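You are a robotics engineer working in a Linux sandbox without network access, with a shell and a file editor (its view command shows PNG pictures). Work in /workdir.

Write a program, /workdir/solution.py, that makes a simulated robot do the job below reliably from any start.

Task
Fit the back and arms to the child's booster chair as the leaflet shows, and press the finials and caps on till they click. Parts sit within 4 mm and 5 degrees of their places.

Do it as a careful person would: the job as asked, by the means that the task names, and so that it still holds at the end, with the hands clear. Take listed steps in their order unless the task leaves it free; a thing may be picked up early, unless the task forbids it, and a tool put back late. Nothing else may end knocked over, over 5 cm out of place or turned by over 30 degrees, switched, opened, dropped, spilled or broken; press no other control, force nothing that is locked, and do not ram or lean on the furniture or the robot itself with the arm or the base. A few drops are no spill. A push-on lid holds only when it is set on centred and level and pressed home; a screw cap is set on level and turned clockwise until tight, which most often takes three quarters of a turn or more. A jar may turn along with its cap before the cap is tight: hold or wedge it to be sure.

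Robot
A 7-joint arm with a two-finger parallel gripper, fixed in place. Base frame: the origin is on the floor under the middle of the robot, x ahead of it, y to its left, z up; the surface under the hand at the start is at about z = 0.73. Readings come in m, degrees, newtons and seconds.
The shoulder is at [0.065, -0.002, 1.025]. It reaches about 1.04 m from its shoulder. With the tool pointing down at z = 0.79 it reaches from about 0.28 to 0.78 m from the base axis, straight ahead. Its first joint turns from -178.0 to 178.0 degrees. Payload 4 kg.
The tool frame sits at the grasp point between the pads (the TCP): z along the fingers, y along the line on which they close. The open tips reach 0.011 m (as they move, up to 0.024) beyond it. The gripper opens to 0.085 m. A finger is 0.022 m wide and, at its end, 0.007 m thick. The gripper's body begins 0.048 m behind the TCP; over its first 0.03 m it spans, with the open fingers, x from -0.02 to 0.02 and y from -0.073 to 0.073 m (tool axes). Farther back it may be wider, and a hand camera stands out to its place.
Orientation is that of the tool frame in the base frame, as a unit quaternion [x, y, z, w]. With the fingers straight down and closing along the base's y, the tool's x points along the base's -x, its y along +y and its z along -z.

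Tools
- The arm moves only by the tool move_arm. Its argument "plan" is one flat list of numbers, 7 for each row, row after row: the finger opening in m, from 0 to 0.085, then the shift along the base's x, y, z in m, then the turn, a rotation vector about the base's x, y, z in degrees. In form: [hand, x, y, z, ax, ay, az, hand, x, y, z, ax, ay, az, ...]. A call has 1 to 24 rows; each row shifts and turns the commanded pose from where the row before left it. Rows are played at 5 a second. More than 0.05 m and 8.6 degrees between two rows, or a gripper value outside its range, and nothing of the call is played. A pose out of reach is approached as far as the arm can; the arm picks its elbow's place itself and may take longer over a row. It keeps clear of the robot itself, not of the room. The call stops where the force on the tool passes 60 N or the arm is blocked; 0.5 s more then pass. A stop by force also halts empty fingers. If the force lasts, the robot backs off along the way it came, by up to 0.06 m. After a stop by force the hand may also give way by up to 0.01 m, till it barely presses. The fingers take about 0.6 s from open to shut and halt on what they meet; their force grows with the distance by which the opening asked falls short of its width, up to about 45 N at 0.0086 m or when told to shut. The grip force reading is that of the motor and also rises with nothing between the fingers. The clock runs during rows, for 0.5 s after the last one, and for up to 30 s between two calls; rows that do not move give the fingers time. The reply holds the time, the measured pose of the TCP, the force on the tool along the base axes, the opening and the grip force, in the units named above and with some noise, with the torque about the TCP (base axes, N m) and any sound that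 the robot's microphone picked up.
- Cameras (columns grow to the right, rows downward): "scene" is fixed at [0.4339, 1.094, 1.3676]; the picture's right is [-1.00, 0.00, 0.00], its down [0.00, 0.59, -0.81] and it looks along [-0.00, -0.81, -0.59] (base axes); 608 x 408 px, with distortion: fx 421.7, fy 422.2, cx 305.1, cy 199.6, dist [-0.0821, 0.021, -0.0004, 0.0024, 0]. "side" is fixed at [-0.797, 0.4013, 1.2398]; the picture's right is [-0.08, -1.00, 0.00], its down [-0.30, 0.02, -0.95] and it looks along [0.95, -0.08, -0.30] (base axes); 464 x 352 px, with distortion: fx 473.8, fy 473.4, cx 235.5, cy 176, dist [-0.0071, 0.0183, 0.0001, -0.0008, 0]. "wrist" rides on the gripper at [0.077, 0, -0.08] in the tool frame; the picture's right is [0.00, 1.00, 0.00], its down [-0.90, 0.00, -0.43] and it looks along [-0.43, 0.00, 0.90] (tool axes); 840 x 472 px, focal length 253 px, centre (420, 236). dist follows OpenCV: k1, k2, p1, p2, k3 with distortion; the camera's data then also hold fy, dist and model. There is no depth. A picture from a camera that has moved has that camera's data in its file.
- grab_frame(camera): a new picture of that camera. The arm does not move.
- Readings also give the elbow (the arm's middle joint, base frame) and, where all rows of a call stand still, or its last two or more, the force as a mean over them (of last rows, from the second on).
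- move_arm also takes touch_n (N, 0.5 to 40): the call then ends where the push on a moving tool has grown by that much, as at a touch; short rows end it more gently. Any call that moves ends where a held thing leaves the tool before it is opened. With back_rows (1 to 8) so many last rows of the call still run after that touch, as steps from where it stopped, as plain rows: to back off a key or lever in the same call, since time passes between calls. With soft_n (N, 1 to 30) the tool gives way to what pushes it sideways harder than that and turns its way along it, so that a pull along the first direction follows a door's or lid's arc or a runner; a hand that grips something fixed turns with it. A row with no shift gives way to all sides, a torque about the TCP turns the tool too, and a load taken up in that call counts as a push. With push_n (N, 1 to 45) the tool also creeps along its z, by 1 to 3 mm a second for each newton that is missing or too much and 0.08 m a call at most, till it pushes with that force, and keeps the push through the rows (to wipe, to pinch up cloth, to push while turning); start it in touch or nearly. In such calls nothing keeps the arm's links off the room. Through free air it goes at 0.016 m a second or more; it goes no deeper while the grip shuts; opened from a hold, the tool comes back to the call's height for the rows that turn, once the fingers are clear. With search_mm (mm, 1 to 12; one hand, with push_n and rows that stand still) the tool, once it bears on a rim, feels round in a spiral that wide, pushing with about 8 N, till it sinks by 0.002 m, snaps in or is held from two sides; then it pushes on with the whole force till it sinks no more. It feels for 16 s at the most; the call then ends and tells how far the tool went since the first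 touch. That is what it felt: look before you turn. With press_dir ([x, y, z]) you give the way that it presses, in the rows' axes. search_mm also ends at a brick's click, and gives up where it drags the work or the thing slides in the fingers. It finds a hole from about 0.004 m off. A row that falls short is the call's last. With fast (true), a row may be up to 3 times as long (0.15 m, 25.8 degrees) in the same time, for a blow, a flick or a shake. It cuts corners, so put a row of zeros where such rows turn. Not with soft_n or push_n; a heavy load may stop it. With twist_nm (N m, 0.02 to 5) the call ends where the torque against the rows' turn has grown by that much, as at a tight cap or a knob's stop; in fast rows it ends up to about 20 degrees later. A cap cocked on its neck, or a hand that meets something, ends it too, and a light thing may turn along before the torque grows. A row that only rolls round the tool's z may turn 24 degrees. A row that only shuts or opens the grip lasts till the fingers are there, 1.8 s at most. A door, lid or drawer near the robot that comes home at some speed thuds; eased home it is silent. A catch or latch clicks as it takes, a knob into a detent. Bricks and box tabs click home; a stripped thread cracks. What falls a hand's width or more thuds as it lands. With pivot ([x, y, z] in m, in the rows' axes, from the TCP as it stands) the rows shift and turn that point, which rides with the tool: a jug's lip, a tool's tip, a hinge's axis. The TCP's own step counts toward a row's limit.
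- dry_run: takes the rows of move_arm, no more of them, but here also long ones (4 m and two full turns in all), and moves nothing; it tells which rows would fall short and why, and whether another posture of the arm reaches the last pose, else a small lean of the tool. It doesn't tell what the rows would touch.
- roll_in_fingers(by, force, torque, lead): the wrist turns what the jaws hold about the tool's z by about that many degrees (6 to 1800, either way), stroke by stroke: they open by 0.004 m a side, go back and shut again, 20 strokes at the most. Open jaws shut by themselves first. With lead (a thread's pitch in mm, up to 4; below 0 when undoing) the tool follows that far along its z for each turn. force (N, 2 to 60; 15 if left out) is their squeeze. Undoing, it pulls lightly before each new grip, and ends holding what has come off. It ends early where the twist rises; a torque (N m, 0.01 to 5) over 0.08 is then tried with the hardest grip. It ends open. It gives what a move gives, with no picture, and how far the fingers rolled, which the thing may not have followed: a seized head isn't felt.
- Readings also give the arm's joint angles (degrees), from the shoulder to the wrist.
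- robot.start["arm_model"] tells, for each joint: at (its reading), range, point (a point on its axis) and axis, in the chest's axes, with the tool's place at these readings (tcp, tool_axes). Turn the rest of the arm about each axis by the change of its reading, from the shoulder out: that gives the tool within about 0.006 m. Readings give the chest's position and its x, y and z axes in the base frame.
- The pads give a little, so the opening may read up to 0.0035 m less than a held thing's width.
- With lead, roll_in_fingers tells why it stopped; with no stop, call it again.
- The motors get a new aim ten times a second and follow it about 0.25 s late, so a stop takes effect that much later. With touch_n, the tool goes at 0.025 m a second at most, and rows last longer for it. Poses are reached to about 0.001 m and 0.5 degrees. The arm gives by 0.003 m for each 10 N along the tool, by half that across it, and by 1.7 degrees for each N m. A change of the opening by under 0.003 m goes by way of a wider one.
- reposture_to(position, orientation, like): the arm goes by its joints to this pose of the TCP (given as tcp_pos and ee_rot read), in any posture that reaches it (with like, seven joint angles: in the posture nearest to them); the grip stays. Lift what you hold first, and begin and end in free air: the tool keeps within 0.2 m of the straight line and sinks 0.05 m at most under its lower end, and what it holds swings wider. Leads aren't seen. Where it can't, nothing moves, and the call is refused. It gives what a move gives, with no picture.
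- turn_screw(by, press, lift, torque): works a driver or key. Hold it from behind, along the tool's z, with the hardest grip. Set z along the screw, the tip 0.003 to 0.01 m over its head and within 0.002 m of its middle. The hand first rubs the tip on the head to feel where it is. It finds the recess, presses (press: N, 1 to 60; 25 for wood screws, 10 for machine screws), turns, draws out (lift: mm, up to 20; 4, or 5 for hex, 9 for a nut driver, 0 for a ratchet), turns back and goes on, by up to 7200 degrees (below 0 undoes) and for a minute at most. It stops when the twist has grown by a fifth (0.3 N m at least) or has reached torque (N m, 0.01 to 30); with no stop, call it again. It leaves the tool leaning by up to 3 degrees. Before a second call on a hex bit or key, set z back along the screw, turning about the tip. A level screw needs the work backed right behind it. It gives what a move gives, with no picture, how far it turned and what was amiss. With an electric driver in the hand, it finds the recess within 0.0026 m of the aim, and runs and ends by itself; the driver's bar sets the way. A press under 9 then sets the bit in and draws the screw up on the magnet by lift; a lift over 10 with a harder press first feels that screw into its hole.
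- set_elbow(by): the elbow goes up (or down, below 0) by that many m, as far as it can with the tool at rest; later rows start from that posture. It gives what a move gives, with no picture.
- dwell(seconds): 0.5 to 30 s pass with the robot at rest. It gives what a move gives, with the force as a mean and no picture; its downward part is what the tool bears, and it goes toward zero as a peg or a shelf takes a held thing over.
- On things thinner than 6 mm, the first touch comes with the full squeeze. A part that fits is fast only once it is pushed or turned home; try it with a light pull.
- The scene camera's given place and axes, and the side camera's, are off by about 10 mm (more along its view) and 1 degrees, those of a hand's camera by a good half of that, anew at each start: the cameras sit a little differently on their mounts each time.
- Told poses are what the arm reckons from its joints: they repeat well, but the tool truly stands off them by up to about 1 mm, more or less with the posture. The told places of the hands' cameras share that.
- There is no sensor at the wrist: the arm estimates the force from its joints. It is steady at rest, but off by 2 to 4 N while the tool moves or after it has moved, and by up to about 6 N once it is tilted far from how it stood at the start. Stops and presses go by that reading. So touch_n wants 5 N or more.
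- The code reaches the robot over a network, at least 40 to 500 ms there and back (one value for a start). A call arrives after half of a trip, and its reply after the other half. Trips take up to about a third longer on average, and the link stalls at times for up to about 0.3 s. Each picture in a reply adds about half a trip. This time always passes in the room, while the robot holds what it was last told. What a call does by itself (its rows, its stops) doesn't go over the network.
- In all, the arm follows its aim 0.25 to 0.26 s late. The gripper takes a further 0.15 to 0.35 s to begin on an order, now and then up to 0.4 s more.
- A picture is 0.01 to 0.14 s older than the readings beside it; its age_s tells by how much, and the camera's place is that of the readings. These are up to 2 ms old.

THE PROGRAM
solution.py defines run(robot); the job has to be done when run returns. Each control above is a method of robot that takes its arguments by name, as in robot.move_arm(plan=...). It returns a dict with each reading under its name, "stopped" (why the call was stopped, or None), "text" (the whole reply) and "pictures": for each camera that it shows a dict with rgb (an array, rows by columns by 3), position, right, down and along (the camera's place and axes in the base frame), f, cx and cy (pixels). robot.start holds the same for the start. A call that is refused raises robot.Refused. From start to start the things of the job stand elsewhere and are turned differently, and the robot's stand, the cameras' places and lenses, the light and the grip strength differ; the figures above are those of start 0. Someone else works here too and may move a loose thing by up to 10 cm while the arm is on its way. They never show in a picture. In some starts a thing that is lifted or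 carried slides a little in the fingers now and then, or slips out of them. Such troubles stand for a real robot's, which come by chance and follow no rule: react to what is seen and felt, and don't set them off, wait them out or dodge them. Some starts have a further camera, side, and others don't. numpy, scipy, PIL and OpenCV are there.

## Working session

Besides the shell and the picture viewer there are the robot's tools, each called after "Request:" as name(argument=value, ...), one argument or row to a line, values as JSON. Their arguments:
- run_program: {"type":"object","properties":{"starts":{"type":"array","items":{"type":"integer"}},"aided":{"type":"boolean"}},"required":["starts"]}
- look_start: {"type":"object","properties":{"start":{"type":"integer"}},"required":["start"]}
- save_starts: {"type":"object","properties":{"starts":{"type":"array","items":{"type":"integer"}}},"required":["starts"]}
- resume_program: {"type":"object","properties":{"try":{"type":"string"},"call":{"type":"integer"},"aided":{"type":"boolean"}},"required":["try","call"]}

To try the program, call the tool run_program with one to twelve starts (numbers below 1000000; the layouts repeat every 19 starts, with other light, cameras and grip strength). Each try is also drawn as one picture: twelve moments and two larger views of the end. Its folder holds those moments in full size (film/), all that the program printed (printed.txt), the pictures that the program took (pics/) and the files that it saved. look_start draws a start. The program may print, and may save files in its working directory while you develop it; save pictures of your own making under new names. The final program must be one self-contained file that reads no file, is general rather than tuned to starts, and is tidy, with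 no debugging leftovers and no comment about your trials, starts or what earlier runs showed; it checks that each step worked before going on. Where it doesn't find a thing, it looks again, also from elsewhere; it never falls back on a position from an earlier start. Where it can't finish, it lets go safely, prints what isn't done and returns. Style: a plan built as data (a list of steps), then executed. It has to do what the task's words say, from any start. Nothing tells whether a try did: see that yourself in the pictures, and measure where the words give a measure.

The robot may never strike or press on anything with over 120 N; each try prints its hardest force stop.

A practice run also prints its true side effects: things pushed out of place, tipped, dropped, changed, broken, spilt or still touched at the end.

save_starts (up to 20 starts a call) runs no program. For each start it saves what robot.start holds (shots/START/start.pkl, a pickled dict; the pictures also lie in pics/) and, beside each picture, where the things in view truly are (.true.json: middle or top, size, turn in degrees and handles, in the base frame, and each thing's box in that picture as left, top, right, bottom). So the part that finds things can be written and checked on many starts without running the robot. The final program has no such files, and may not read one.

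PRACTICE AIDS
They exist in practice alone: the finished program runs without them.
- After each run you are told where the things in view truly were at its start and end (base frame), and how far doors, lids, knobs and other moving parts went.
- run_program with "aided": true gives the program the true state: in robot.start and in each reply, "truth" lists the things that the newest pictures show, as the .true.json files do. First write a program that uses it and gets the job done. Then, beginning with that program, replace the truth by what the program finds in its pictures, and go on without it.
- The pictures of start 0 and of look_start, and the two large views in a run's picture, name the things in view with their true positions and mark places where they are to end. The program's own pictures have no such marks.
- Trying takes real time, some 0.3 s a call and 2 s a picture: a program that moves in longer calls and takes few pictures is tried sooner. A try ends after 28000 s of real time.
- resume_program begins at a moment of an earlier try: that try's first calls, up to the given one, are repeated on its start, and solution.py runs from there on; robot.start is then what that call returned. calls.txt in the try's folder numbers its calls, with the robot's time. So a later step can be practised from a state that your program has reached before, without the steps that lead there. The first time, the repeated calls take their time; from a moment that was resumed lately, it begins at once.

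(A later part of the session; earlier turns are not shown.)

```bash
cd /workdir; ls; wc -l src/*.py; cat w/build.sh; ls w
```

```text
pics
runs
shots
solution.py
src
start0
w
   160 src/a_core.py
   230 src/b_shapes.py
    95 src/c_parts.py
   242 src/d_view.py
   154 src/e_arm.py
   418 src/f_world.py
   296 src/g_plan.py
   491 src/h_job.py
  2086 total
#!/bin/bash
# usage: build.sh 'python for run(robot) body'
cd /workdir; cat src/*.py w/tail.py > solution.py
if [ -f "$1" ]; then cat "$1" >> solution.py; else printf 'def run(robot):\n    %s\n' "${1:-dev_run(robot)}" >> solution.py; fi
python3 -c "import runpy; runpy.run_path('solution.py')" && wc -l src/*.py | tail -1
a.png
a.txt
armbench.py
armset.pkl
armset.py
b.png
b.txt
ba0.py
base0.py
bench.py
build.sh
cam.py
d0.npy
dropbench.py
dropset.py
e.py
e1.py
e2.py
e3.py
e4.py
e5.py
e6.py
e7.py
e8.py
ed.py
elb.npy
elb.py
elb2.py
elb3.py
exp1.py
exp2.py
fallen.pkl
fallset.py
fb.py
gm.py
held_t.py
held_v.py
hm.py
kin_t.py
lib.py
m_scene_0.png
m_scene_18.png
m_scene_9.png
m_wrist_0.png
m_wrist_12.png
m_wrist_18.png
m_wrist_6.png
maps.py
mem.py
misses.py
mkworlds.py
mont.py
mounts.pkl
o.png
only_survey.py
pegbench.py
pegset.pkl
pegset.py
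plan_t.py
pv.py
pv2.py
rackbench.py
raw.py
reach.py
res.pkl
res0.3.pkl
res0.6.pkl
res0.pkl
res1.0.pkl
s1.pkl
s2.pkl
seatsup.py
shapefit.py
slides.py
slips.py
src_old1
src_old2
src_old3
src_old4
src_old5
src_old6
src_old7
src_old8
src_old9
stat.py
stuck.pkl
stuck.py
survey.py
surveys.py
sw.py
syn.py
synr.py
synv.py
t.py
t1.py
t2.py
t3.py
tail.py
thelp.py
truth.py
vf.py
viasrc.py
vol.py
wl.py
worlds.pkl
wp.py
wq.py
x.py
```

```bash
cd /workdir; cat src/g_plan.py
```

```text
# --------------------------------------------------------------------------- choosing grasps and ways

TIP_GAP = 0.0015
DETOURS = np.array([(reach * np.sin(a), reach * np.cos(a), rise) for rise in (0, 0.025, 0.06, 0.1, 0.15, 0.2, 0.26)
                    for reach, count in ((0, 1), (0.05, 8), (0.12, 8), (0.22, 8)) for a in np.arange(count) * np.pi / 4])[1:]


# A way to move a thing: where it lands, the tool in its axes before and after the fingers shut, and what it lands in.
Choice = namedtuple("Choice", "cost thing target grasp hold grip host", defaults=[None] * 6)
NO_WAY = Choice(np.inf)


def cheapest(choices):
    return min(choices, key=lambda choice: choice.cost, default=NO_WAY)


def sight_lines(tools, point):
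    """The directions from the hand's camera to the point at these tool poses, in the tool's axes."""
    return unit(np.einsum("...ij,...i->...j", tools.R, point - tools.p) - CAMERA)


class Planner:
    """Weighs ways to handle things; with unrest it varies its grasps, so as not to repeat one that has failed."""

    def __init__(self, world, kin):
        self.world, self.kin, self.unrest, self.chance = world, kin, 0.0, np.random.default_rng(0)

    def strain(self, poses, rise):
        """How awkward these tool poses are for the arm, also when raised; infinite if out of reach."""
        slack = np.minimum(self.kin.slack(poses), self.kin.slack(poses.raised(rise)))
        strain = 3 * (1 - np.minimum(slack, 1)) ** 2 + (self.kin.joints(poses)[6] / 130) ** 2 + 9 * (1 + poses.R[..., 2, 2])
        return np.where(slack > 0, strain, np.inf)

    def cost(self, poses, opening, rise, ignoring=(), wanted=True):
        """The strain, and how tight it is for the open hand on its way down to these poses."""
        cost, body = np.where(wanted, self.strain(poses, rise), np.inf), hand_balls(opening)
        body, fine = body[body[:, 2] < fingertip(opening) - 0.01], np.isfinite(cost)
        if fine.any():
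            gaps = np.min([self.world.clearance(poses[fine].raised(dz).carry(body), ignoring) for dz in (0, 0.02, 0.04, 0.065)], 0)
            cost[fine] += np.where(gaps > 0.002, (np.maximum(0.01 - gaps, 0) / 0.003) ** 2, np.inf)
        return cost + self.unrest * (self.chance.random(cost.shape) - 0.5)

    def over_floor(self, poses, grip):
        """These tool poses, lifted till the fingertips clear what is under them."""
        tips = [[x, y, fingertip(grip.width), 0] for x in (-0.011, 0.011) for y in np.array([-0.5, 0.5]) * (grip.opening + 0.01)]
        tips = poses.carry(np.array(tips))[..., :3]
        lift = np.maximum((self.world.floor(tips) + TIP_GAP - tips[..., 2]).max(-1), 0)
        return poses.shifted(lift[..., None] * (UP - poses.R[..., 2, 1:2] * poses.R[..., 1]))

    def picks(self, thing, rough=False):
        """The ways to take the thing as it lies: for each grip, their costs and the tool in the thing's axes."""
        if isinstance(thing.host, Arm):
            holds = gather([thing.place.inverse()])
            return [(thing.host.held_by, np.zeros(1), holds, holds)] * (rough or not thing.host.held_by.rough)
        grips = [grip for grip in thing.kind.grips if rough or not grip.rough]
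        picks = [pick for grip in grips for pick in self.picks_by(grip, thing)]
        return picks or [pick for grip in grips * rough for pick in self.picks_by(grip.narrowed(), thing)]

    def picks_by(self, grip, thing):
        aimed = thing.pose * thing.kind.spins[None] * grip.grasps[:, None]
        poses, slope = self.over_floor(aimed, grip), abs(aimed.R[..., 2, :])
        corner = [0.011, 0 if thing.kind.round else -grip.width / 2, fingertip(grip.width) - grip.depth]
        bite = slope @ corner - (poses.p - aimed.p)[..., 2]
        costs = self.cost(poses, grip.opening, 0.05, wanted=(bite > 0.002) & (slope[..., 1] < 0.51))
        costs += grip.costs[:, None] + 40 * slope[..., 1] ** 2
        ways = np.nonzero(costs.min(1) < np.inf)[0]
        if len(ways):
            best = ways, costs[ways].argmin(1)
            holds = (thing.kind.spins[best[1]] * grip.holds[ways]).shifted((poses.p - aimed.p)[best] @ thing.pose.R)
            yield grip, costs[best], thing.pose.inverse() * poses[best], holds

    def choose(self, thing, picks, target, rise):
        """The best of the picks for setting the thing down at the target, with its foot in the camera's sight."""
        choices, spins = [], thing.kind.spins
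        foot = target(np.vstack([thing.kind.balls[:4, :3] + 0.029 * UP, 0.009 * heading(np.arange(0, 360, 45))]))
        hiders = self.world.hiders(thing, self.world.seat) + [0, 0, 0, 0.002]
        for grip, costs, grasps, holds in picks:
            poses = target * spins[None] * holds[:, None]
            lifted = self.over_floor(poses, grip)
            level = (abs(poses.R[..., 2, 1]) < 0.27) & (norm(lifted.p - poses.p) < 0.006)
            costs = costs[:, None] + self.cost(lifted, grip.opening, rise, [thing], level) + 40 * poses.R[..., 2, 1] ** 2
            if target.lean < 45:
                _, down, along = np.moveaxis(sight_lines(poses, target.p) @ CAMERA_AXES, -1, 0)
                costs += 20 * (down < -0.75 * along)
            for at in zip(*np.nonzero(costs < costs.min() + 8)):
                costs[at] += 8 * behind(hiders, poses[at](CAMERA), foot).mean()
            way, spin = np.unravel_index(costs.argmin(), costs.shape)
            choices.append(Choice(costs.min(), thing, target * spins[spin], grasps[way], holds[way], grip))
        return cheapest(choices)

    def direct(self, thing, target):
        """The best way to bring the thing straight to its place on the chair."""
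        return self.choose(thing, self.picks(thing), target, thing.kind.stages[0])

    def pressing(self, thing):
        """The best pose of the shut fingers on top of the thing."""
        top = at_height(thing.middle, thing.pose(thing.kind.solids[0].top)[2])
        yaw, pitch = (v.ravel() for v in np.meshgrid(np.arange(-150, 151, 30), (0, 10, 20)))
        R = hand(self.kin.outward(top) + yaw, pitch)
        tools = Pose(top - fingertip(0.0) * R[..., 2], R)
        return tools[self.cost(tools, 0.0, 0.03, [thing]).argmin()]

    def free_spots(self, thing, rest):
        """Poses with room round them at which the thing may lie, the handiest first."""
        yaws = range(0, 360, 30) if rest.period else (0,)
        side, radius, yaw = (v.ravel() for v in np.meshgrid(np.arange(-60, 61, 3), np.arange(0.38, 0.69, 0.025), yaws))
        side = side + self.kin.outward(self.world.seat.pose.p)
        middle = rest.pose(thing.kind.middle) * [1, 1, 0]
        spots = Pose.flat(at_height(self.kin.shoulder, TABLE) + radius[:, None] * heading(side), side + yaw)
        poses = spots * rest.pose.shifted(-middle)
        room = self.world.room(poses.carry(thing.kind.balls), [thing])
        costs = apart(spots.p, thing.middle) / 0.1 + (0.04 - room) / 0.005 + abs(radius - 0.55) / 0.1
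        order = [i for i in np.argsort(costs) if room[i] > 0.012]
        while order:
            yield poses[order[0]]
            order = [i for i in order if apart(spots.p[i], spots.p[order[0]]) > 0.05 or yaw[i] != yaw[order[0]]]

    def parking(self, thing, picks, target):
        """The best way to set the thing down in the rack or on the table so that it can go on from there to the target."""
        choices, before, rack = [], (thing.pose, thing.host), self.world.rack
        holes = [pose for host, pose in self.world.free_holes(thing.kind, exact=True) if host is rack]
        holes = [pose for pose in holes if self.world.gaps(pose.carry(thing.kind.balls), np.ones(len(thing.kind.balls)), [thing, rack]) > 0.005]
        for host, spots in [(rack, holes)] + [(None, self.free_spots(thing, rest)) for rest in thing.kind.rests[:2]]:
            tried = 0
            for spot in islice(spots, 60 * bool(picks)):
                choice = self.choose(thing, picks, spot, thing.kind.stages[0] if host else 0.03)
                if choice.cost < np.inf:
                    thing.put(spot, host)
                    onward = self.direct(thing, target).cost
                    thing.put(*before)
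                    choices.append(choice._replace(cost=choice.cost + min(onward, 40) + tried / 4, host=host))
                    tried += 1
                    if tried > min(4 * cheapest(choices).cost - 8, 30):
                        break
        return cheapest(choices)

    def blocker(self, thing):
        """A loose part that keeps the hand from the thing; None if moving parts would not help."""
        others = sorted((t for t in self.world.spare() if t is not thing), key=lambda t: t.distance(thing.balls[:, :3]).min())
        for count in range(min(len(others), 8) + 1):
            with self.world.imagining(less=others[:count]):
                if self.picks(thing, rough=True):
                    return others[count - 1] if count else None
        return None

    def viewpoints(self, point):
        """Tool poses from which the camera sees the point from all sides, each as near as there is room for."""
        body, hidden = hand_balls(0.0), self.world.hiders() * [1, 1, 1, 0.9]
        hidden = hidden[norm(hidden[:, :3] - point) > hidden[:, 3] + 0.005]
        far, steep, yaw, pitch = (v.ravel() for v in np.meshgrid((0.17, 0.23, 0.3), (42, 55, 68), range(-120, 121, 30), (0, 20, 40)))
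        out, poses = self.kin.outward(point), []
        for side in out + np.array([180, 120, 60, 0, -60, -120]):
            eyes = point + far[:, None] * (np.cos(np.radians(steep))[:, None] * heading(side) + np.outer(np.sin(np.radians(steep)), UP))
            tools = Pose(eyes, hand(out + yaw, pitch)) * Pose(-CAMERA)
            rays = sight_lines(tools, point)
            right, down, along = (rays @ CAMERA_AXES).T
            costs = self.strain(tools, 0.0) + far / 0.02 + steep / 6 + (1 - along) * 6
            wanted = (abs(right) < 1.2 * along) & (abs(down) < 0.7 * along) & np.isfinite(costs)
            wanted &= ~behind(body[norm(body[:, :3] - CAMERA) > body[:, 3] + 0.02] + [0, 0, 0, 0.008], CAMERA, CAMERA + rays)
            wanted &= ~behind(hidden, point, eyes)
            wanted[wanted] = self.world.clearance(tools[wanted].carry(body)) > 0.025
            poses += [tools[np.where(wanted, costs, np.inf).argmin()]] * bool(wanted.any())
        return poses

    def free_way(self, thing, shifts, fixed):
        """How many of these shifts a thing has room for; the seat needn't mind loose parts, apart from the fixed ones."""
        world, balls = self.world, thing.balls
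        movable = [t for t in world.spare() if thing is world.seat and t.host is None and t not in fixed]
        if thing is world.seat:
            balls = np.pad(thing.pose(PLANK.rim) * [1, 1, 0] + (TABLE + 0.008) * UP, ((0, 0), (0, 1)))
        balls, ground = balls + np.pad(shifts, ((0, 0), (0, 1)))[:, None], world.ground
        inland = np.minimum(ground.chart.read(ground.edge, balls) + 0.016, ground.chart.read(ground.clutter, balls))
        room = world.gaps(balls, inland, [thing, *world.guests(thing), *movable])
        return np.cumprod(room >= min(room[0] - 0.002, 0.035 if thing.kind is ARMREST else 0.006)).sum()

    def shoves(self, thing, length, wanted=lambda way: True, fixed=()):
        """The ways to push or drag the thing over the table by this length, or as far as there is room."""
        world, frame = self.world, thing.level
        for hook in thing.kind.hooks * bool(thing.host is None and abs(frame.local(thing.balls[:, :3])[:, 2]).max() < 0.03):
            if hook.handle and not world.standing_at(frame * hook.handle):
                continue
            start = self.cost(frame * hook.tools, hook.opening, 0.05, [thing]) + hook.risk
            tools, start = hook.tools[start < np.inf], start[start < np.inf]
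            for way in filter(wanted, heading(frame.yaw + hook.ways)[:len(start) * 99]):
                shifts = np.outer(np.arange(0, length + 0.005, 0.005), way)
                shifts = shifts[:self.free_way(thing, shifts, fixed)]
                poses = Pose.flat(shifts, 0 * shifts[:, 0])[:, None] * (frame * tools)[None]
                costs = np.maximum.accumulate(self.cost(poses, hook.opening, 0.05, [thing, *world.guests(thing)]))
                costs = np.maximum(costs, start) + (0 if hook.handle else 50 * (1 - way @ heading(frame.yaw + hook.ways[0])))
                step, tool = np.unravel_index((costs - np.arange(len(shifts))[:, None]).argmin(), costs.shape)
                if step > 1:
                    yield Choice(costs[step, tool], thing, thing.pose.shifted(shifts[step]), frame * tools[tool], grip=hook)

    def drawing(self, thing, length):
        """The best way to bring the thing this much nearer to the robot, or as much as there is room for."""
        inward = unit((self.kin.shoulder - thing.pose.p) * [1, 1, 0])
        return cheapest(choice._replace(cost=choice.cost + abs(length - (choice.target.p - thing.pose.p) @ inward) / 0.005)
                        for choice in self.shoves(thing, 1.05 * length, lambda way: way @ inward > 0.6))

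    def freeing(self, thing):
        """The best way to shift the part, or the seat beside it, so that the hand can get at the part."""
        world, choices = self.world, []
        away = thing.middle - world.seat.pose.p
        for choice in [*self.shoves(thing, 0.07), *self.shoves(world.seat, 0.08, lambda way: way @ away < 0.05, [thing])]:
            before = choice.thing.pose
            choice.thing.put(choice.target)
            with world.imagining(less=[t for t in world.spare() if t is not thing]):
                onward = min((costs.min() for _, costs, *_ in self.picks(thing, rough=True)), default=np.inf)
            choices.append(choice._replace(cost=choice.cost + onward + self.too_far() / 0.01 if onward < np.inf else np.inf))
            choice.thing.put(before)
        return cheapest(choices)

    def too_far(self):
        """How much nearer the seat has to be for the arm to reach all its places."""
        seat = self.world.seat.pose
        places = [(kind, place) for kind, place in CHAIR if not self.world.standing_at(seat * place)]
        for length in np.arange(0, 0.25, 0.005):
            nearer = seat.shifted(-length * heading(self.kin.outward(seat.p)))
            tools = [(nearer * place * kind.spins[None] * kind.grips[0].holds[:, None], kind.stages[0]) for kind, place in places]
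            if all(self.kin.slack(poses.raised(rise))[(poses.R[..., 2, 2] < -0.93)].max() > 0.15 for poses, rise in tools):
                return length
        return 0.0


class Route:
    """The quickest clear way for the hand (body, as balls) from start to goal, by up to two detour points.

    Its legs are straight in polar poses; rows are shorter where it is tight."""

    def __init__(self, world, kin, start, goal, body, ignoring=()):
        self.world, self.kin, self.body, self.ignoring = world, kin, body, ignoring
        self.ends = gather([start, goal])
        self.gaps, self.least = world.clearance(self.ends.carry(body), ignoring), min(0.0, *kin.slack(self.ends)) - 0.01
        first, last = kin.polar(start), kin.polar(goal)
        for self.margin in (0.016, 0.007):
            for stops in self.ways(first, last):
                legs = [self.leg(a, b) for a, b in zip(stops, stops[1:])]
                if all(legs):
                    self.rows = [pose for leg in legs for pose in leg + leg[-1:]][:-1]
                    return
        raise NoWay("there is no clear way")

    def ways(self, first, last):
        """The stops of ways that look clear at a few places, the quickest first."""
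        yield [first, last]
        a, b = self.detours(first), self.detours(last)
        out, home = (self.length(end, vias) + 1.5 * (np.arange(len(vias)) > 0) for end, vias in ((first, a), (last, b)))
        lengths = (out[:, None] + self.length(a[:, None], b[None]) + home).ravel()
        order = np.argsort(lengths)
        order = order[self.kin.slack(self.kin.pose((a[:, None] + b[None]).reshape(-1, 6)[order] / 2)) > self.least]
        for batch in range(0, min(len(order), 6000), 150):
            pairs = np.column_stack(np.unravel_index(order[batch:batch + 150], (len(a), len(b))))
            for i, j in pairs[self.looks_clear(a[pairs[:, 0]], b[pairs[:, 1]])]:
                yield [first] + [a[i]] * bool(i) + [b[j]] * bool(j) + [last]

    def detours(self, end):
        """One end of the way and the points round it; the hand may come upright there, and leans out where it must."""
        kin, vias = self.kin, end + np.pad(DETOURS * [np.degrees(1 / end[1]), 1, 1], ((0, 0), (0, 3)))
        if norm(end[4:]) > 24:
            vias = np.vstack([vias, vias * [1, 1, 1, 1, 0, 0]])
        for _ in range(4):
            vias[norm(kin.wrist(kin.pose(vias))) > kin.upper + kin.fore - 0.015, 4:] += 7 * heading(end[3])[:2]
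        return np.vstack([end, vias[self.looks_clear(np.tile(end, (len(vias), 1)), vias)]])

    def looks_clear(self, a, b):
        left = np.arange(len(a))
        for share in (0.5, 0.2, 0.8, 1.0, 0.35, 0.65, 0.1, 0.9):
            if len(left):
                left = left[self.room(a[left] + share * (b[left] - a[left])) >= 0]
        return left

    def room(self, polars):
        """The clearance at these poses; below zero where it is less than is wanted there."""
        poses = self.kin.pose(polars)
        wanted = np.minimum(self.margin, (self.gaps - 0.002 + 0.15 * norm(poses.p[:, None] - self.ends.p)).min(1))
        clear = self.world.clearance(poses.carry(self.body), self.ignoring)
        return np.where((clear >= wanted) & (self.kin.slack(poses) > self.least), np.maximum(clear, 0), -1)

    @staticmethod
    def length(a, b):
        """How many rows a leg takes at full speed."""
        d, radius = b - a, (a[..., 1] + b[..., 1]) / 2
        shift = np.hypot(np.radians(d[..., 0]) * radius, norm(d[..., 1:3]))
        return np.maximum(shift / 0.046, np.hypot(d[..., 0] + d[..., 3], norm(d[..., 4:])) / 8.0)

    def leg(self, a, b):
        rows = self.length(a, b)
        shares = np.linspace(0, 1, int(5 * rows) + 2)
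        clear = self.room(a + np.outer(shares, b - a))
        if clear.min() < 0:
            return None
        pace = np.cumsum(np.r_[0, np.maximum(1, 0.025 / np.maximum(clear[1:], 0.006))]) * shares[1] * rows
        shares = np.interp(np.linspace(0, pace[-1], int(pace[-1]) + 2)[1:], pace, shares)
        return list(self.kin.pose(a + np.outer(shares, b - a)))
```

```bash
cd /workdir; cat src/h_job.py
```

```text
# --------------------------------------------------------------------------- the work

# Where the pads meet a part, and how far it may be off along and about the tool's axes there.
PADS = np.array([0, 0, 0.017])
PEG_PLAY = np.array([0.001, 0.001, 0.0004, 1.2, 2.5, 1.0])
BAR_PLAY = np.array([0.0006, 0.0007, 0.0004, 0.5, 1.5, 0.7])
KNOB_PLAY = np.array([0.0007, 0.001, 0.001, 0, 0, 0])
FOOT_PLAY = np.array([0, 0, 0, 0, 2.0, 0])
SWINGS = (2.5, 5, 8, 11, 14, 17, 21, 25, 30)

# How high a peg is over its place when its foot bears on the rim of the hole.
ON_RIM = 0.0185

# Places to look from, as polar poses with the bearing counted from the seat's.
OVERVIEW = [(-20, 0.41, 1.08, 0, 15, 0), (-17, 0.55, 1.08, 0, 30, 0), (20, 0.55, 1.08, 0, 30, 0), (22, 0.41, 1.08, 0, 15, 0)]
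LOOKOUTS = [OVERVIEW + [(0, 0.6, 1.05, -70, 0, 0)],
            [(side, 0.45, 1.03, 0, 0, 0) for side in (50, 25, 0, -20, -38)],
            [(side, 0.7, 1.06, 0, 25, 0) for side in (-22, -8, 8, 24, 40)]]

# Where to try next after a miss: offsets toward the camera and across (m).
PECKS = np.array([(0, 0), (0, 0), (1.5, 0), (-1.5, 0), (0, 1.5), (0, -1.5), (3, 0), (-3, 0),
                  (2, 2), (-2, -2), (2, -2), (-2, 2)]) * MM


class Fitter:
    def __init__(self, robot):
        self.robot, self.arm, self.world = robot, Arm(robot), World()
        self.kin, self.planner = self.arm.kin, Planner(self.world, self.arm.kin)
        self.hold = self.origin = self.width = None

    @property
    def held(self):
        return next(iter(self.world.guests(self.arm)), None)

    def body(self):
        """The hand and what it holds, as balls in the tool's axes."""
        held = self.held
        return np.vstack([hand_balls(self.arm.gap)] + ([held.place.carry(held.kind.balls)] if held else []))

    def look(self, at_held=False):
        """A picture from the hand; the next move starts from where the hand truly is."""
        arm = self.arm
        arm.aim = arm.pose
        return View(arm.picture(), self.world.mount, arm.pose.carry(hand_balls(arm.gap) if at_held else self.body()))

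    def travel(self, goal, opening=None):
        arm, held = self.arm, self.held
        opening = arm.opening if opening is None else opening
        body = self.body() if held else np.vstack([self.body(), hand_balls(opening)])
        rows = Route(self.world, self.kin, arm.aim, goal, body, [held]).rows
        arm.opening = opening
        arm.follow(rows)

    # ---- finding things

    def survey(self):
        """Finds the seat, the table round it and all the parts."""
        arm, world, kin = self.arm, self.world, self.kin
        world.forget()
        views = [View(picture, body=arm.pose.carry(self.body()) if name == "wrist" else None)
                 for name, picture in self.robot.start["pictures"].items()]
        found = []
        for view in views:
            chart = Chart([view], kin.shoulder, 0.95, 0.008)
            found += chart.search(*SEAT.rests[0][:2], SEAT_TOP, abs(apart(chart.xy, kin.shoulder) - 0.65) < 0.3, 1)
        seat = max(found, key=lambda f: f[0])[1].p
        out, radius = kin.outward(seat), min(apart(seat, kin.shoulder) - 0.03, 0.61)
        arm.face(out)
        views = []
        arm.opening = 0.0
        for side, *polar in OVERVIEW + [(0, radius, 1.01, -70, 0, 0)]:
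            arm.move(kin.pose([out + side, *polar]))
            views.append(self.look())
        if not (world.find_seat(Chart(views[1:3], seat, 0.2, 0.005)) and world.calibrate(views)):
            raise Trouble("the seat was not found")
        if not world.find_rack(Chart(views, world.seat.pose.p, 0.52, 0.004)):
            raise Trouble("the rack was not found")
        self.chart_ground(views)
        self.travel(kin.pose([out, radius + 0.03, 0.91, 60, 0, 0]), 0.085)
        views.append(self.look())
        world.calibrate(views)
        world.take_stock(views)
        self.chart_ground(views)
        if world.missing():
            self.search(LOOKOUTS[1:])
        world.tidy = False

    def chart_ground(self, views):
        self.world.ground = Ground(views, self.world.things, self.kin.shoulder)
        self.kin.walls = self.world.ground.walls

    def views_from(self, poses):
        """Pictures from those of the poses that the hand can get to."""
        views = []
        for pose in poses:
            if self.kin.slack(pose) > 0 and self.world.clearance(pose.carry(self.body()), [self.held]) > 0.015:
                with suppress(NoWay):
                    self.travel(pose, 0.0)
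                    views.append(self.look())
        return views

    def look_closely(self, thing):
        """Finds the thing anew in views from all sides, or drops it from the list; gives those views."""
        world, thing.unsure = self.world, False
        views = self.views_from(self.planner.viewpoints(thing.middle))
        world.things.remove(thing)
        found = len(views) > 1 and world.find_fallen(thing.kind, views, thing.middle, 0.14, 0.55)
        if found:
            thing.put(found.pose, found.host)
        (world.things if found else world.mirages).append(thing)
        return views

    def search(self, lookouts=LOOKOUTS):
        """Looks over the table again, from more places for as long as a part is missing."""
        world, views = self.world, []
        for polars in lookouts:
            out = self.kin.outward(world.seat.pose.p)
            views = views[-7:] + self.views_from(self.kin.pose(np.add(polars, [out, 0, 0, 0, 0, 0])))
            if views:
                world.take_stock(views)
            for thing in world.spare():
                if thing.unsure:
                    views += self.look_closely(thing)[::2]
            if not world.missing():
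                return

    def check(self, host, view, least=0.15, ignoring=()):
        """Puts the place of the seat or the rack right; gives its pose as this view has it."""
        fit = self.world.fit_host(host, [view], SETTLED, ignoring=ignoring)
        if fit.support < least * (1 if host.kind is SEAT else 0.7):
            raise Trouble(f"the {host.kind.name} is not where it was")
        host.put(Pose.flat(at_height(fit.pose.p, host.pose.p[2]), fit.pose.yaw))
        return fit.pose

    # ---- taking and setting down

    def approach(self, thing, grasp, opening):
        """Brings the open hand over the thing, looks where it is now and comes down to the grasp."""
        arm, world = self.arm, self.world
        tool = thing.pose * grasp
        over = max(max(thing.bounds()[1][2], CUSHION_TOP) + 0.012 + fingertip(opening) - tool.p[2], 0.025)
        self.travel(tool.raised(over), opening)
        view = self.look()
        if thing.host:
            self.check(thing.host, view, 0.3)
        fit = world.follow(thing, [view])
        if not thing.host and (fit.support < 0.4 or apart(fit.pose(thing.kind.middle), thing.middle) > 0.02):
            raise Trouble(f"the {thing.kind.name} is not where it was")
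        thing.put(fit.pose, thing.host)
        tool = fit.pose * grasp
        arm.move(tool.raised(over - 0.004), step=0.01)
        if arm.feel(tool, newtons=9.0, step=0.005) and arm.pose.p[2] > tool.p[2] + 0.003:
            raise Trouble(f"the hand met something on its way to the {thing.kind.name}")

    def take(self, choice):
        arm, thing = self.arm, choice.thing
        if thing is self.held:
            return
        thing.unsure = True
        self.approach(thing, choice.grasp, choice.grip.opening)
        arm.grip(0.0)
        if abs(arm.gap - choice.grip.width) > 0.0035:
            raise Trouble(f"the {thing.kind.name} is not between the fingers")
        aimed, self.origin = thing.pose * choice.grasp, Choice(0, thing, thing.pose, host=thing.host)
        off = np.r_[arm.pose.local(aimed.p), turn_between(arm.pose.R, aimed.R) @ arm.pose.R] * [1, 0, 1, 0, 1, 0]
        thing.put(arm.pose.nudged(off) * choice.hold.inverse(), arm)
        self.hold, self.width, arm.held_by = thing.place, arm.gap, choice.grip
        thing.unsure, self.world.mirages = False, []
        arm.move(arm.aim.raised(0.04), step=0.014)
        if abs(arm.gap - choice.grip.width) > 0.0035:
            arm.feel(arm.aim.raised(-0.04))
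            arm.grip(choice.grip.opening)
            raise Trouble(f"the {thing.kind.name} slid in the fingers")

    def let_go(self, pose, host):
        """Opens the fingers and lifts the hand clear of the part, which is then at this pose."""
        arm, held = self.arm, self.held
        held.put(pose, host)
        arm.grip(arm.gap + 0.018)
        arm.rise(max(held.bounds()[1][2] + 0.008 + fingertip(arm.opening) - arm.aim.p[2], 0.03))

    def set_down(self, choice):
        """Sets the held part down on the table, or into a place on its host."""
        thing, host = self.held, choice.host
        tool = choice.target * thing.place.inverse()
        self.travel(tool.raised(thing.kind.stages[0] if host else 0.03))
        if host:
            place, clicks = host.pose.inverse() * choice.target, self.arm.clicks
            self.lower(host, place)
            self.press(host, place, clicks)
        else:
            self.arm.feel(tool.raised(-0.003))
            self.let_go(choice.target, None)

    def shove(self, choice):
        """Moves a thing over the table, with two fingers hooked behind it or by a handle."""
        arm, thing, hook = self.arm, choice.thing, choice.grip
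        shift = choice.target.p - thing.pose.p
        grasp = thing.pose.inverse() * choice.grasp
        self.approach(thing, grasp, hook.opening)
        start, slack = arm.aim, (0.002 if hook.handle else 0.008) * unit(shift)
        hooked = start.shifted(slack - 0.006 * UP * (thing.kind is SEAT and not hook.risk))
        if hook.handle:
            arm.grip(0.0)
        arm.feel(hooked, hooked.shifted(shift), newtons=35.0, step=0.005)
        thing.put(thing.pose.shifted((arm.pose.p - hooked.p) * [1, 1, 0]))
        arm.feel(Pose(at_height(arm.aim.p - slack, start.p[2] + 0.006 * (not hook.handle)), start.R), newtons=30.0)
        arm.grip(hook.opening)
        arm.rise(0.045)
        self.search()

    def rearrange(self, thing, target, ghosts=()):
        """Moves a part to where it is handier for its way to the target, and clear of the ghosts; False if it can't."""
        picks = self.planner.picks(thing, rough=True)
        with self.world.imagining(ghosts):
            choice = self.planner.parking(thing, picks, target)
        if choice.cost < np.inf:
            self.take(choice)
            self.set_down(choice)
        elif self.held:
            self.set_down(self.origin)
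        elif thing.kind is ARMREST and (choice := self.planner.drawing(thing, 0.1)).cost < np.inf:
            self.shove(choice)
        else:
            return False
        return True

    def unblock(self, thing):
        """Moves another part away from one that the hand can't get at; False if it can't."""
        other, keep_clear = self.planner.blocker(thing), Thing(SEAT, Pose(at_height(thing.middle, SEAT_TOP)))
        return other is not None and self.rearrange(other, self.world.seat.pose * first_place(other.kind), [keep_clear])

    def shift(self, plan):
        """Carries out the shove that plan gives, after clearing the seat's way; False if there is none."""
        world, seat = self.world, self.world.seat
        for _ in range(8):
            choice = plan()
            if choice.cost == np.inf:
                return False
            ghosts = [Thing(SEAT, Pose(p, seat.pose.R)) for p in np.linspace(seat.pose.p, choice.target.p, 3)[1:]]
            ghosts += [Thing(kind, choice.target * place) for kind, place in CHAIR if kind not in KNOBS]
            for thing in world.spare() * (choice.thing is seat):
                gaps = [(host.distance(thing.balls[:, :3]) - thing.balls[:, 3]).min() for host in (seat, *ghosts[:2])]
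                if thing.host is None and min(gaps[1:]) < min(gaps[0] - 0.002, 0.015):
                    if not self.rearrange(thing, choice.target * first_place(thing.kind), ghosts):
                        return False
                    break
            else:
                self.shove(choice)
                return True
        return False

    def free(self, thing):
        """Shifts a part that the hand can't get at, or the seat beside it; False if it can't."""
        return not self.planner.picks(thing, rough=True) and self.shift(lambda: self.planner.freeing(thing))

    def draw_seat(self):
        """Draws the seat nearer if some of its places are out of reach; False if it is left where it is."""
        length = self.planner.too_far()
        return length > 0 and self.shift(lambda: self.planner.drawing(self.world.seat, length + 0.015))

    def draw_seat_near(self):
        for _ in range(4):
            if not self.draw_seat():
                return

    def lay_out(self):
        """Moves the parts that the hand could not get at once the chair has grown beside them."""
        world, seat = self.world, self.world.seat
        for _ in range(10):
            for thing in [t for t in world.spare() if t.host is None]:
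                first = [kind for kind, _ in CHAIR].index(thing.kind)
                ghosts = [Thing(kind, seat.pose * place) for kind, place in CHAIR[:first + thing.kind.round + 1]
                          if kind is not thing.kind]
                with world.imagining(ghosts, [t for t in world.spare() if t.kind in [kind for kind, _ in CHAIR[:first]]]):
                    handy = any(costs.min() < 9 for _, costs, *_ in self.planner.picks(thing, rough=True))
                if not handy and (self.rearrange(thing, seat.pose * CHAIR[first][1], ghosts) or self.free(thing)):
                    break
            else:
                return

    # ---- fitting

    def tool_for(self, pose):
        """The tool pose that brings the held part to this pose; a round one keeps its spin and a slight lean."""
        held = self.held
        now = self.arm.aim * held.place
        if held.kind.round:
            foot = held.kind.solids[0].z[0] * UP
            R = now.R if now.lean < 1.5 else turn_onto(now.R[:, 2], pose.R[:, 2]) @ now.R
            pose = Pose(pose(foot) - R @ foot, R)
        return pose * held.place.inverse()

    def check_held(self, view, floor, widest, slides):
        """Puts right how the part sits in the fingers: it may have swung by up to widest, or slid down by one of the slides."""
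        held, kind, tool = self.held, self.held.kind, self.arm.pose
        play = PEG_PLAY if kind in PEGS else KNOB_PLAY if kind in KNOBS else BAR_PLAY
        pads, hiders, swung = tool * Pose(PADS), self.world.hiders(held), turn_between(self.hold.R, held.place.R)[1]

        def rated(slide, swing):
            guess = (tool * self.hold.turned(turn([0, swung + swing, 0]), PADS)).raised(-slide)
            fit = Fit(kind.in_hand, guess, [view], np.maximum(play, [0, 0, 0.0025 * bool(slide), 0, 0, 0]), 0.003, hiders, floor,
                      frame=pads, shade=1.0 if kind in PEGS else 0.5)
            return (fit.support - 0.35) * fit.count - 7 * bool(slide) - 3 * bool(swing) - abs(swing) / 5, fit, slide

        swings = [side * swing for swing in SWINGS for side in (1, -1) if swing <= widest and kind not in KNOBS]
        _, fit, slide = max([rated(slide, 0) for slide in (0, *slides)] + [rated(0, swing) for swing in swings], key=lambda f: f[0])
        if fit.support > 0.25:
            held.put(fit.pose, self.arm)
            self.hold = held.place if slide else self.hold
        if kind in PEGS and held.pose.p[2] > floor + 0.02:
            held.put(Fit(Outline(Foot(kind.solids[0])), held.pose, [view], FOOT_PLAY, 0.004, hiders, frame=pads).pose, self.arm)
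        return fit

    def note_slide(self, length):
        self.held.put(self.held.pose.raised(-length), self.arm)
        self.hold, self.width = self.held.place, self.arm.gap

    def sight(self, host, place, widest, slides=(), least=0.15):
        """Looks at the host and the held part; gives the part's target and how high its highest end is over it."""
        view, held = self.look(at_held=True), self.held
        target = self.check(host, view, least) * place
        self.check_held(view, target.p[2] + 0.002, widest, slides)
        points = held.kind.balls[:, :3]
        return target, (held.pose(points) - target(points))[:, 2].max()

    def lower(self, host, place):
        """Brings the held part down into its place on the host, lining it up stage by stage."""
        arm, held, peg = self.arm, self.held, self.held.kind in PEGS
        stages, stage, lowest, pecks = [*held.kind.stages, -0.006, -0.02], 0, len(held.kind.stages) - 1, list(PECKS)
        if held.kind is SPINDLE and not arm.held_by.rough:
            self.note_slide((self.width - arm.gap) / SPINDLE_TAPER)
        clicks, (target, lift) = arm.clicks, self.sight(host, place, 8, held.kind.slides, 0.3)
        while pecks:
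            aside = turn([0, 0, bearing(arm.aim.R[:, 1]) + 90]) @ [*pecks[0], 0]
            over, under = (self.tool_for(target.shifted(aside).raised(height)) for height in stages[stage:stage + 2])
            touched = arm.feel(over, over, under, newtons=9.0, step=0.003) or arm.pose.p[2] > under.p[2] + 0.003
            if arm.clicks > clicks and held.kind in KNOBS:
                return
            slid = held.pose.p[2] - target.p[2] - ON_RIM
            if touched and peg and slid > 0.004:
                self.note_slide(slid)
                stage = lowest
            target, lift = self.sight(host, place, 8 if peg and (touched or stage < lowest) else 30)
            if touched and lift < (0.012 if peg else 0.005):
                return
            if not touched and stage <= lowest and lift < stages[stage + 1] + 0.005:
                stage += 1
                continue
            stage, pecks = min(stage, lowest), pecks[1:]
            lifted = [held.pose.raised(0.003)] * peg + [target.raised(lift + 0.003), target.raised(max(stages[stage], lift + 0.003))]
            arm.feel(*map(self.tool_for, lifted), newtons=15.0)
            target, lift = self.sight(host, place, 8)
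        arm.feel(self.tool_for(target.raised(stages[0])), newtons=15.0)
        raise Trouble(f"the {held.kind.name} does not go into its place")

    def press(self, host, place, clicks):
        """Presses the held part home and lets go; a knob that has not clicked by then is pressed with the shut fingers."""
        arm, thing = self.arm, self.held
        for newtons in (10.0, 18.0):
            arm.feel(arm.aim.raised(-0.006), newtons=newtons, step=0.002)
            if thing.kind not in KNOBS or arm.clicks > clicks:
                return self.let_go(host.pose * place, host)
        self.let_go(host.pose * place, host)
        self.push_home(thing)

    def push_home(self, thing):
        """Presses a part that sits at its place with the shut fingers."""
        arm, tool, clicks = self.arm, self.planner.pressing(thing), self.arm.clicks
        thing.unsure = True
        self.travel(tool.raised(0.025), 0.0)
        arm.feel(tool.raised(-0.025), newtons=35.0 if thing.kind in KNOBS else 12.0)
        arm.rise(tool.p[2] + 0.03 - arm.aim.p[2])
        if thing.kind in KNOBS and arm.clicks == clicks and arm.clicks <= sum(t.fitted for t in self.world.things if t.kind in KNOBS):
            raise Trouble(f"the {thing.kind.name} did not click")

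    def sits(self, thing, views):
        """Whether the views show the part within the allowed bounds of its place on the seat."""
        seat = self.world.fit_host(self.world.seat, views, SETTLED, ignoring=[thing]).pose
        fit, target = self.world.fit(thing, views, SEATED if len(views) == 1 else FALLEN, 0.004, 0.5), seat * thing.place
        return fit.support > 0.4 and norm(fit.pose(thing.kind.middle) - target(thing.kind.middle)) < 0.004 and fit.pose.lean < 4

    def verify(self, thing):
        """Checks that the part sits in its place, from more sides if one look leaves that open."""
        views, thing.unsure = [self.look()], True
        self.check(self.world.seat, views[0], ignoring=[thing])
        if not (self.sits(thing, views) or self.sits(thing, views + self.views_from(self.planner.viewpoints(thing.middle)[:4]))):
            raise Trouble(f"the {thing.kind.name} does not sit in its place")
        thing.fitted, thing.unsure = True, False

    def fetch(self, kind, place):
        """Takes a part of this kind so that it can be brought to its place; one that is out of the rack goes first."""
        world, planner = self.world, self.planner
        for limit in range(20, 80, 10):
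            target, spare = world.seat.pose * place, sorted(world.spare(kind), key=lambda t: apart(t.middle, self.kin.shoulder))
            for things in ([self.held], ) if self.held else ([t for t in spare if t.host is not world.rack], spare):
                choice = cheapest(planner.direct(thing, target) for thing in things)
                if choice.cost < limit:
                    self.take(choice)
                    return choice._replace(host=world.seat)
                if things and not self.held and self.draw_seat():
                    break
                if any(self.rearrange(t, target) for t in things) or any(self.unblock(t) or self.free(t) for t in things):
                    break
            else:
                break
        raise Trouble(f"there is no way to bring the {kind.name} to its place" if spare else f"no {kind.name} was found")

    def fit(self, kind, place):
        """Fits a part of this kind at its place on the seat."""
        seat = self.world.seat
        thing = self.world.standing_at(seat.pose * place)
        if thing and thing.kind is kind and thing.host is seat:
            thing.put(seat.pose * place, seat)
            self.push_home(thing)
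        else:
            choice = self.fetch(kind, place)
            thing = choice.thing
            self.set_down(choice)
        self.verify(thing)

    def finish(self):
        """Lifts the hand clear and checks all parts once more."""
        world = self.world
        views = self.views_from(self.kin.pose(np.add(OVERVIEW[::-1], [self.kin.outward(world.seat.pose.p), 0, 0, 0, 0, 0])))
        for thing in world.guests(world.seat):
            fit = world.fit(thing, views, SEATED, 0.004, 0.5)
            if fit.support < 0.2 and fit.count > 60:
                print(f"The {thing.kind.name} at {thing.place.p[0] / MM:.0f} mm is not clearly seen in its place.")

    # ---- after trouble

    def back_off(self):
        """Lifts the hand out of the work; unless it still holds a part, it opens first."""
        arm, held = self.arm, self.held
        if not arm.held_by:
            arm.grip(arm.opening or min(arm.gap + 0.018, 0.085))
        if held and not arm.held_by:
            self.world.lost_at, held.unsure = held.middle, True
            held.put(self.origin.target, self.origin.host)
        rises = [rise for rise in (0.0, 0.03, 0.06, 0.09) if not rise or self.kin.slack(arm.aim.raised(rise)) > 0]
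        arm.rise(rises[-1])

    def recover(self):
        """Takes stock anew; a bar is put back first, as the camera can't always tell where the fingers hold it."""
        self.back_off()
        if self.held and not self.held.kind.round:
            with suppress(NoWay):
                self.set_down(self.origin)
        if not self.world.tidy:
            self.search()

    def give_up(self):
        """Puts a held part back and lifts the hand."""
        with suppress(Trouble):
            self.back_off()
            if self.held:
                self.set_down(self.origin._replace(host=None))


Step = namedtuple("Step", "words action arguments", defaults=[()])
PLAN = [Step("find the parts", Fitter.survey),
        Step("draw the seat within reach", Fitter.draw_seat_near),
        Step("lay the parts out within reach", Fitter.lay_out),
        *[Step(f"fit the {kind.name} at {place.p[0] / MM:.0f} mm", Fitter.fit, (kind, place)) for kind, place in CHAIR],
        Step("look the chair over", Fitter.finish)]
TRIES = 8


def attempt(fitter, step):
    """Carries out a step, taking stock anew after each failure; False if it can't be done."""
    for count in range(TRIES):
        try:
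            fitter.planner.unrest = 2.0 * count
            if count:
                fitter.recover()
            step.action(fitter, *step.arguments)
            return True
        except (Trouble, fitter.robot.Refused) as trouble:
            print(f"Trying to {step.words}: {trouble}.")
    return False


def run(robot):
    fitter = Fitter(robot)
    for done, step in enumerate(PLAN):
        if not attempt(fitter, step):
            fitter.give_up()
            print("Not done:", "; ".join(left.words for left in PLAN[done:]))
            return
    print("The chair is put together.")
```

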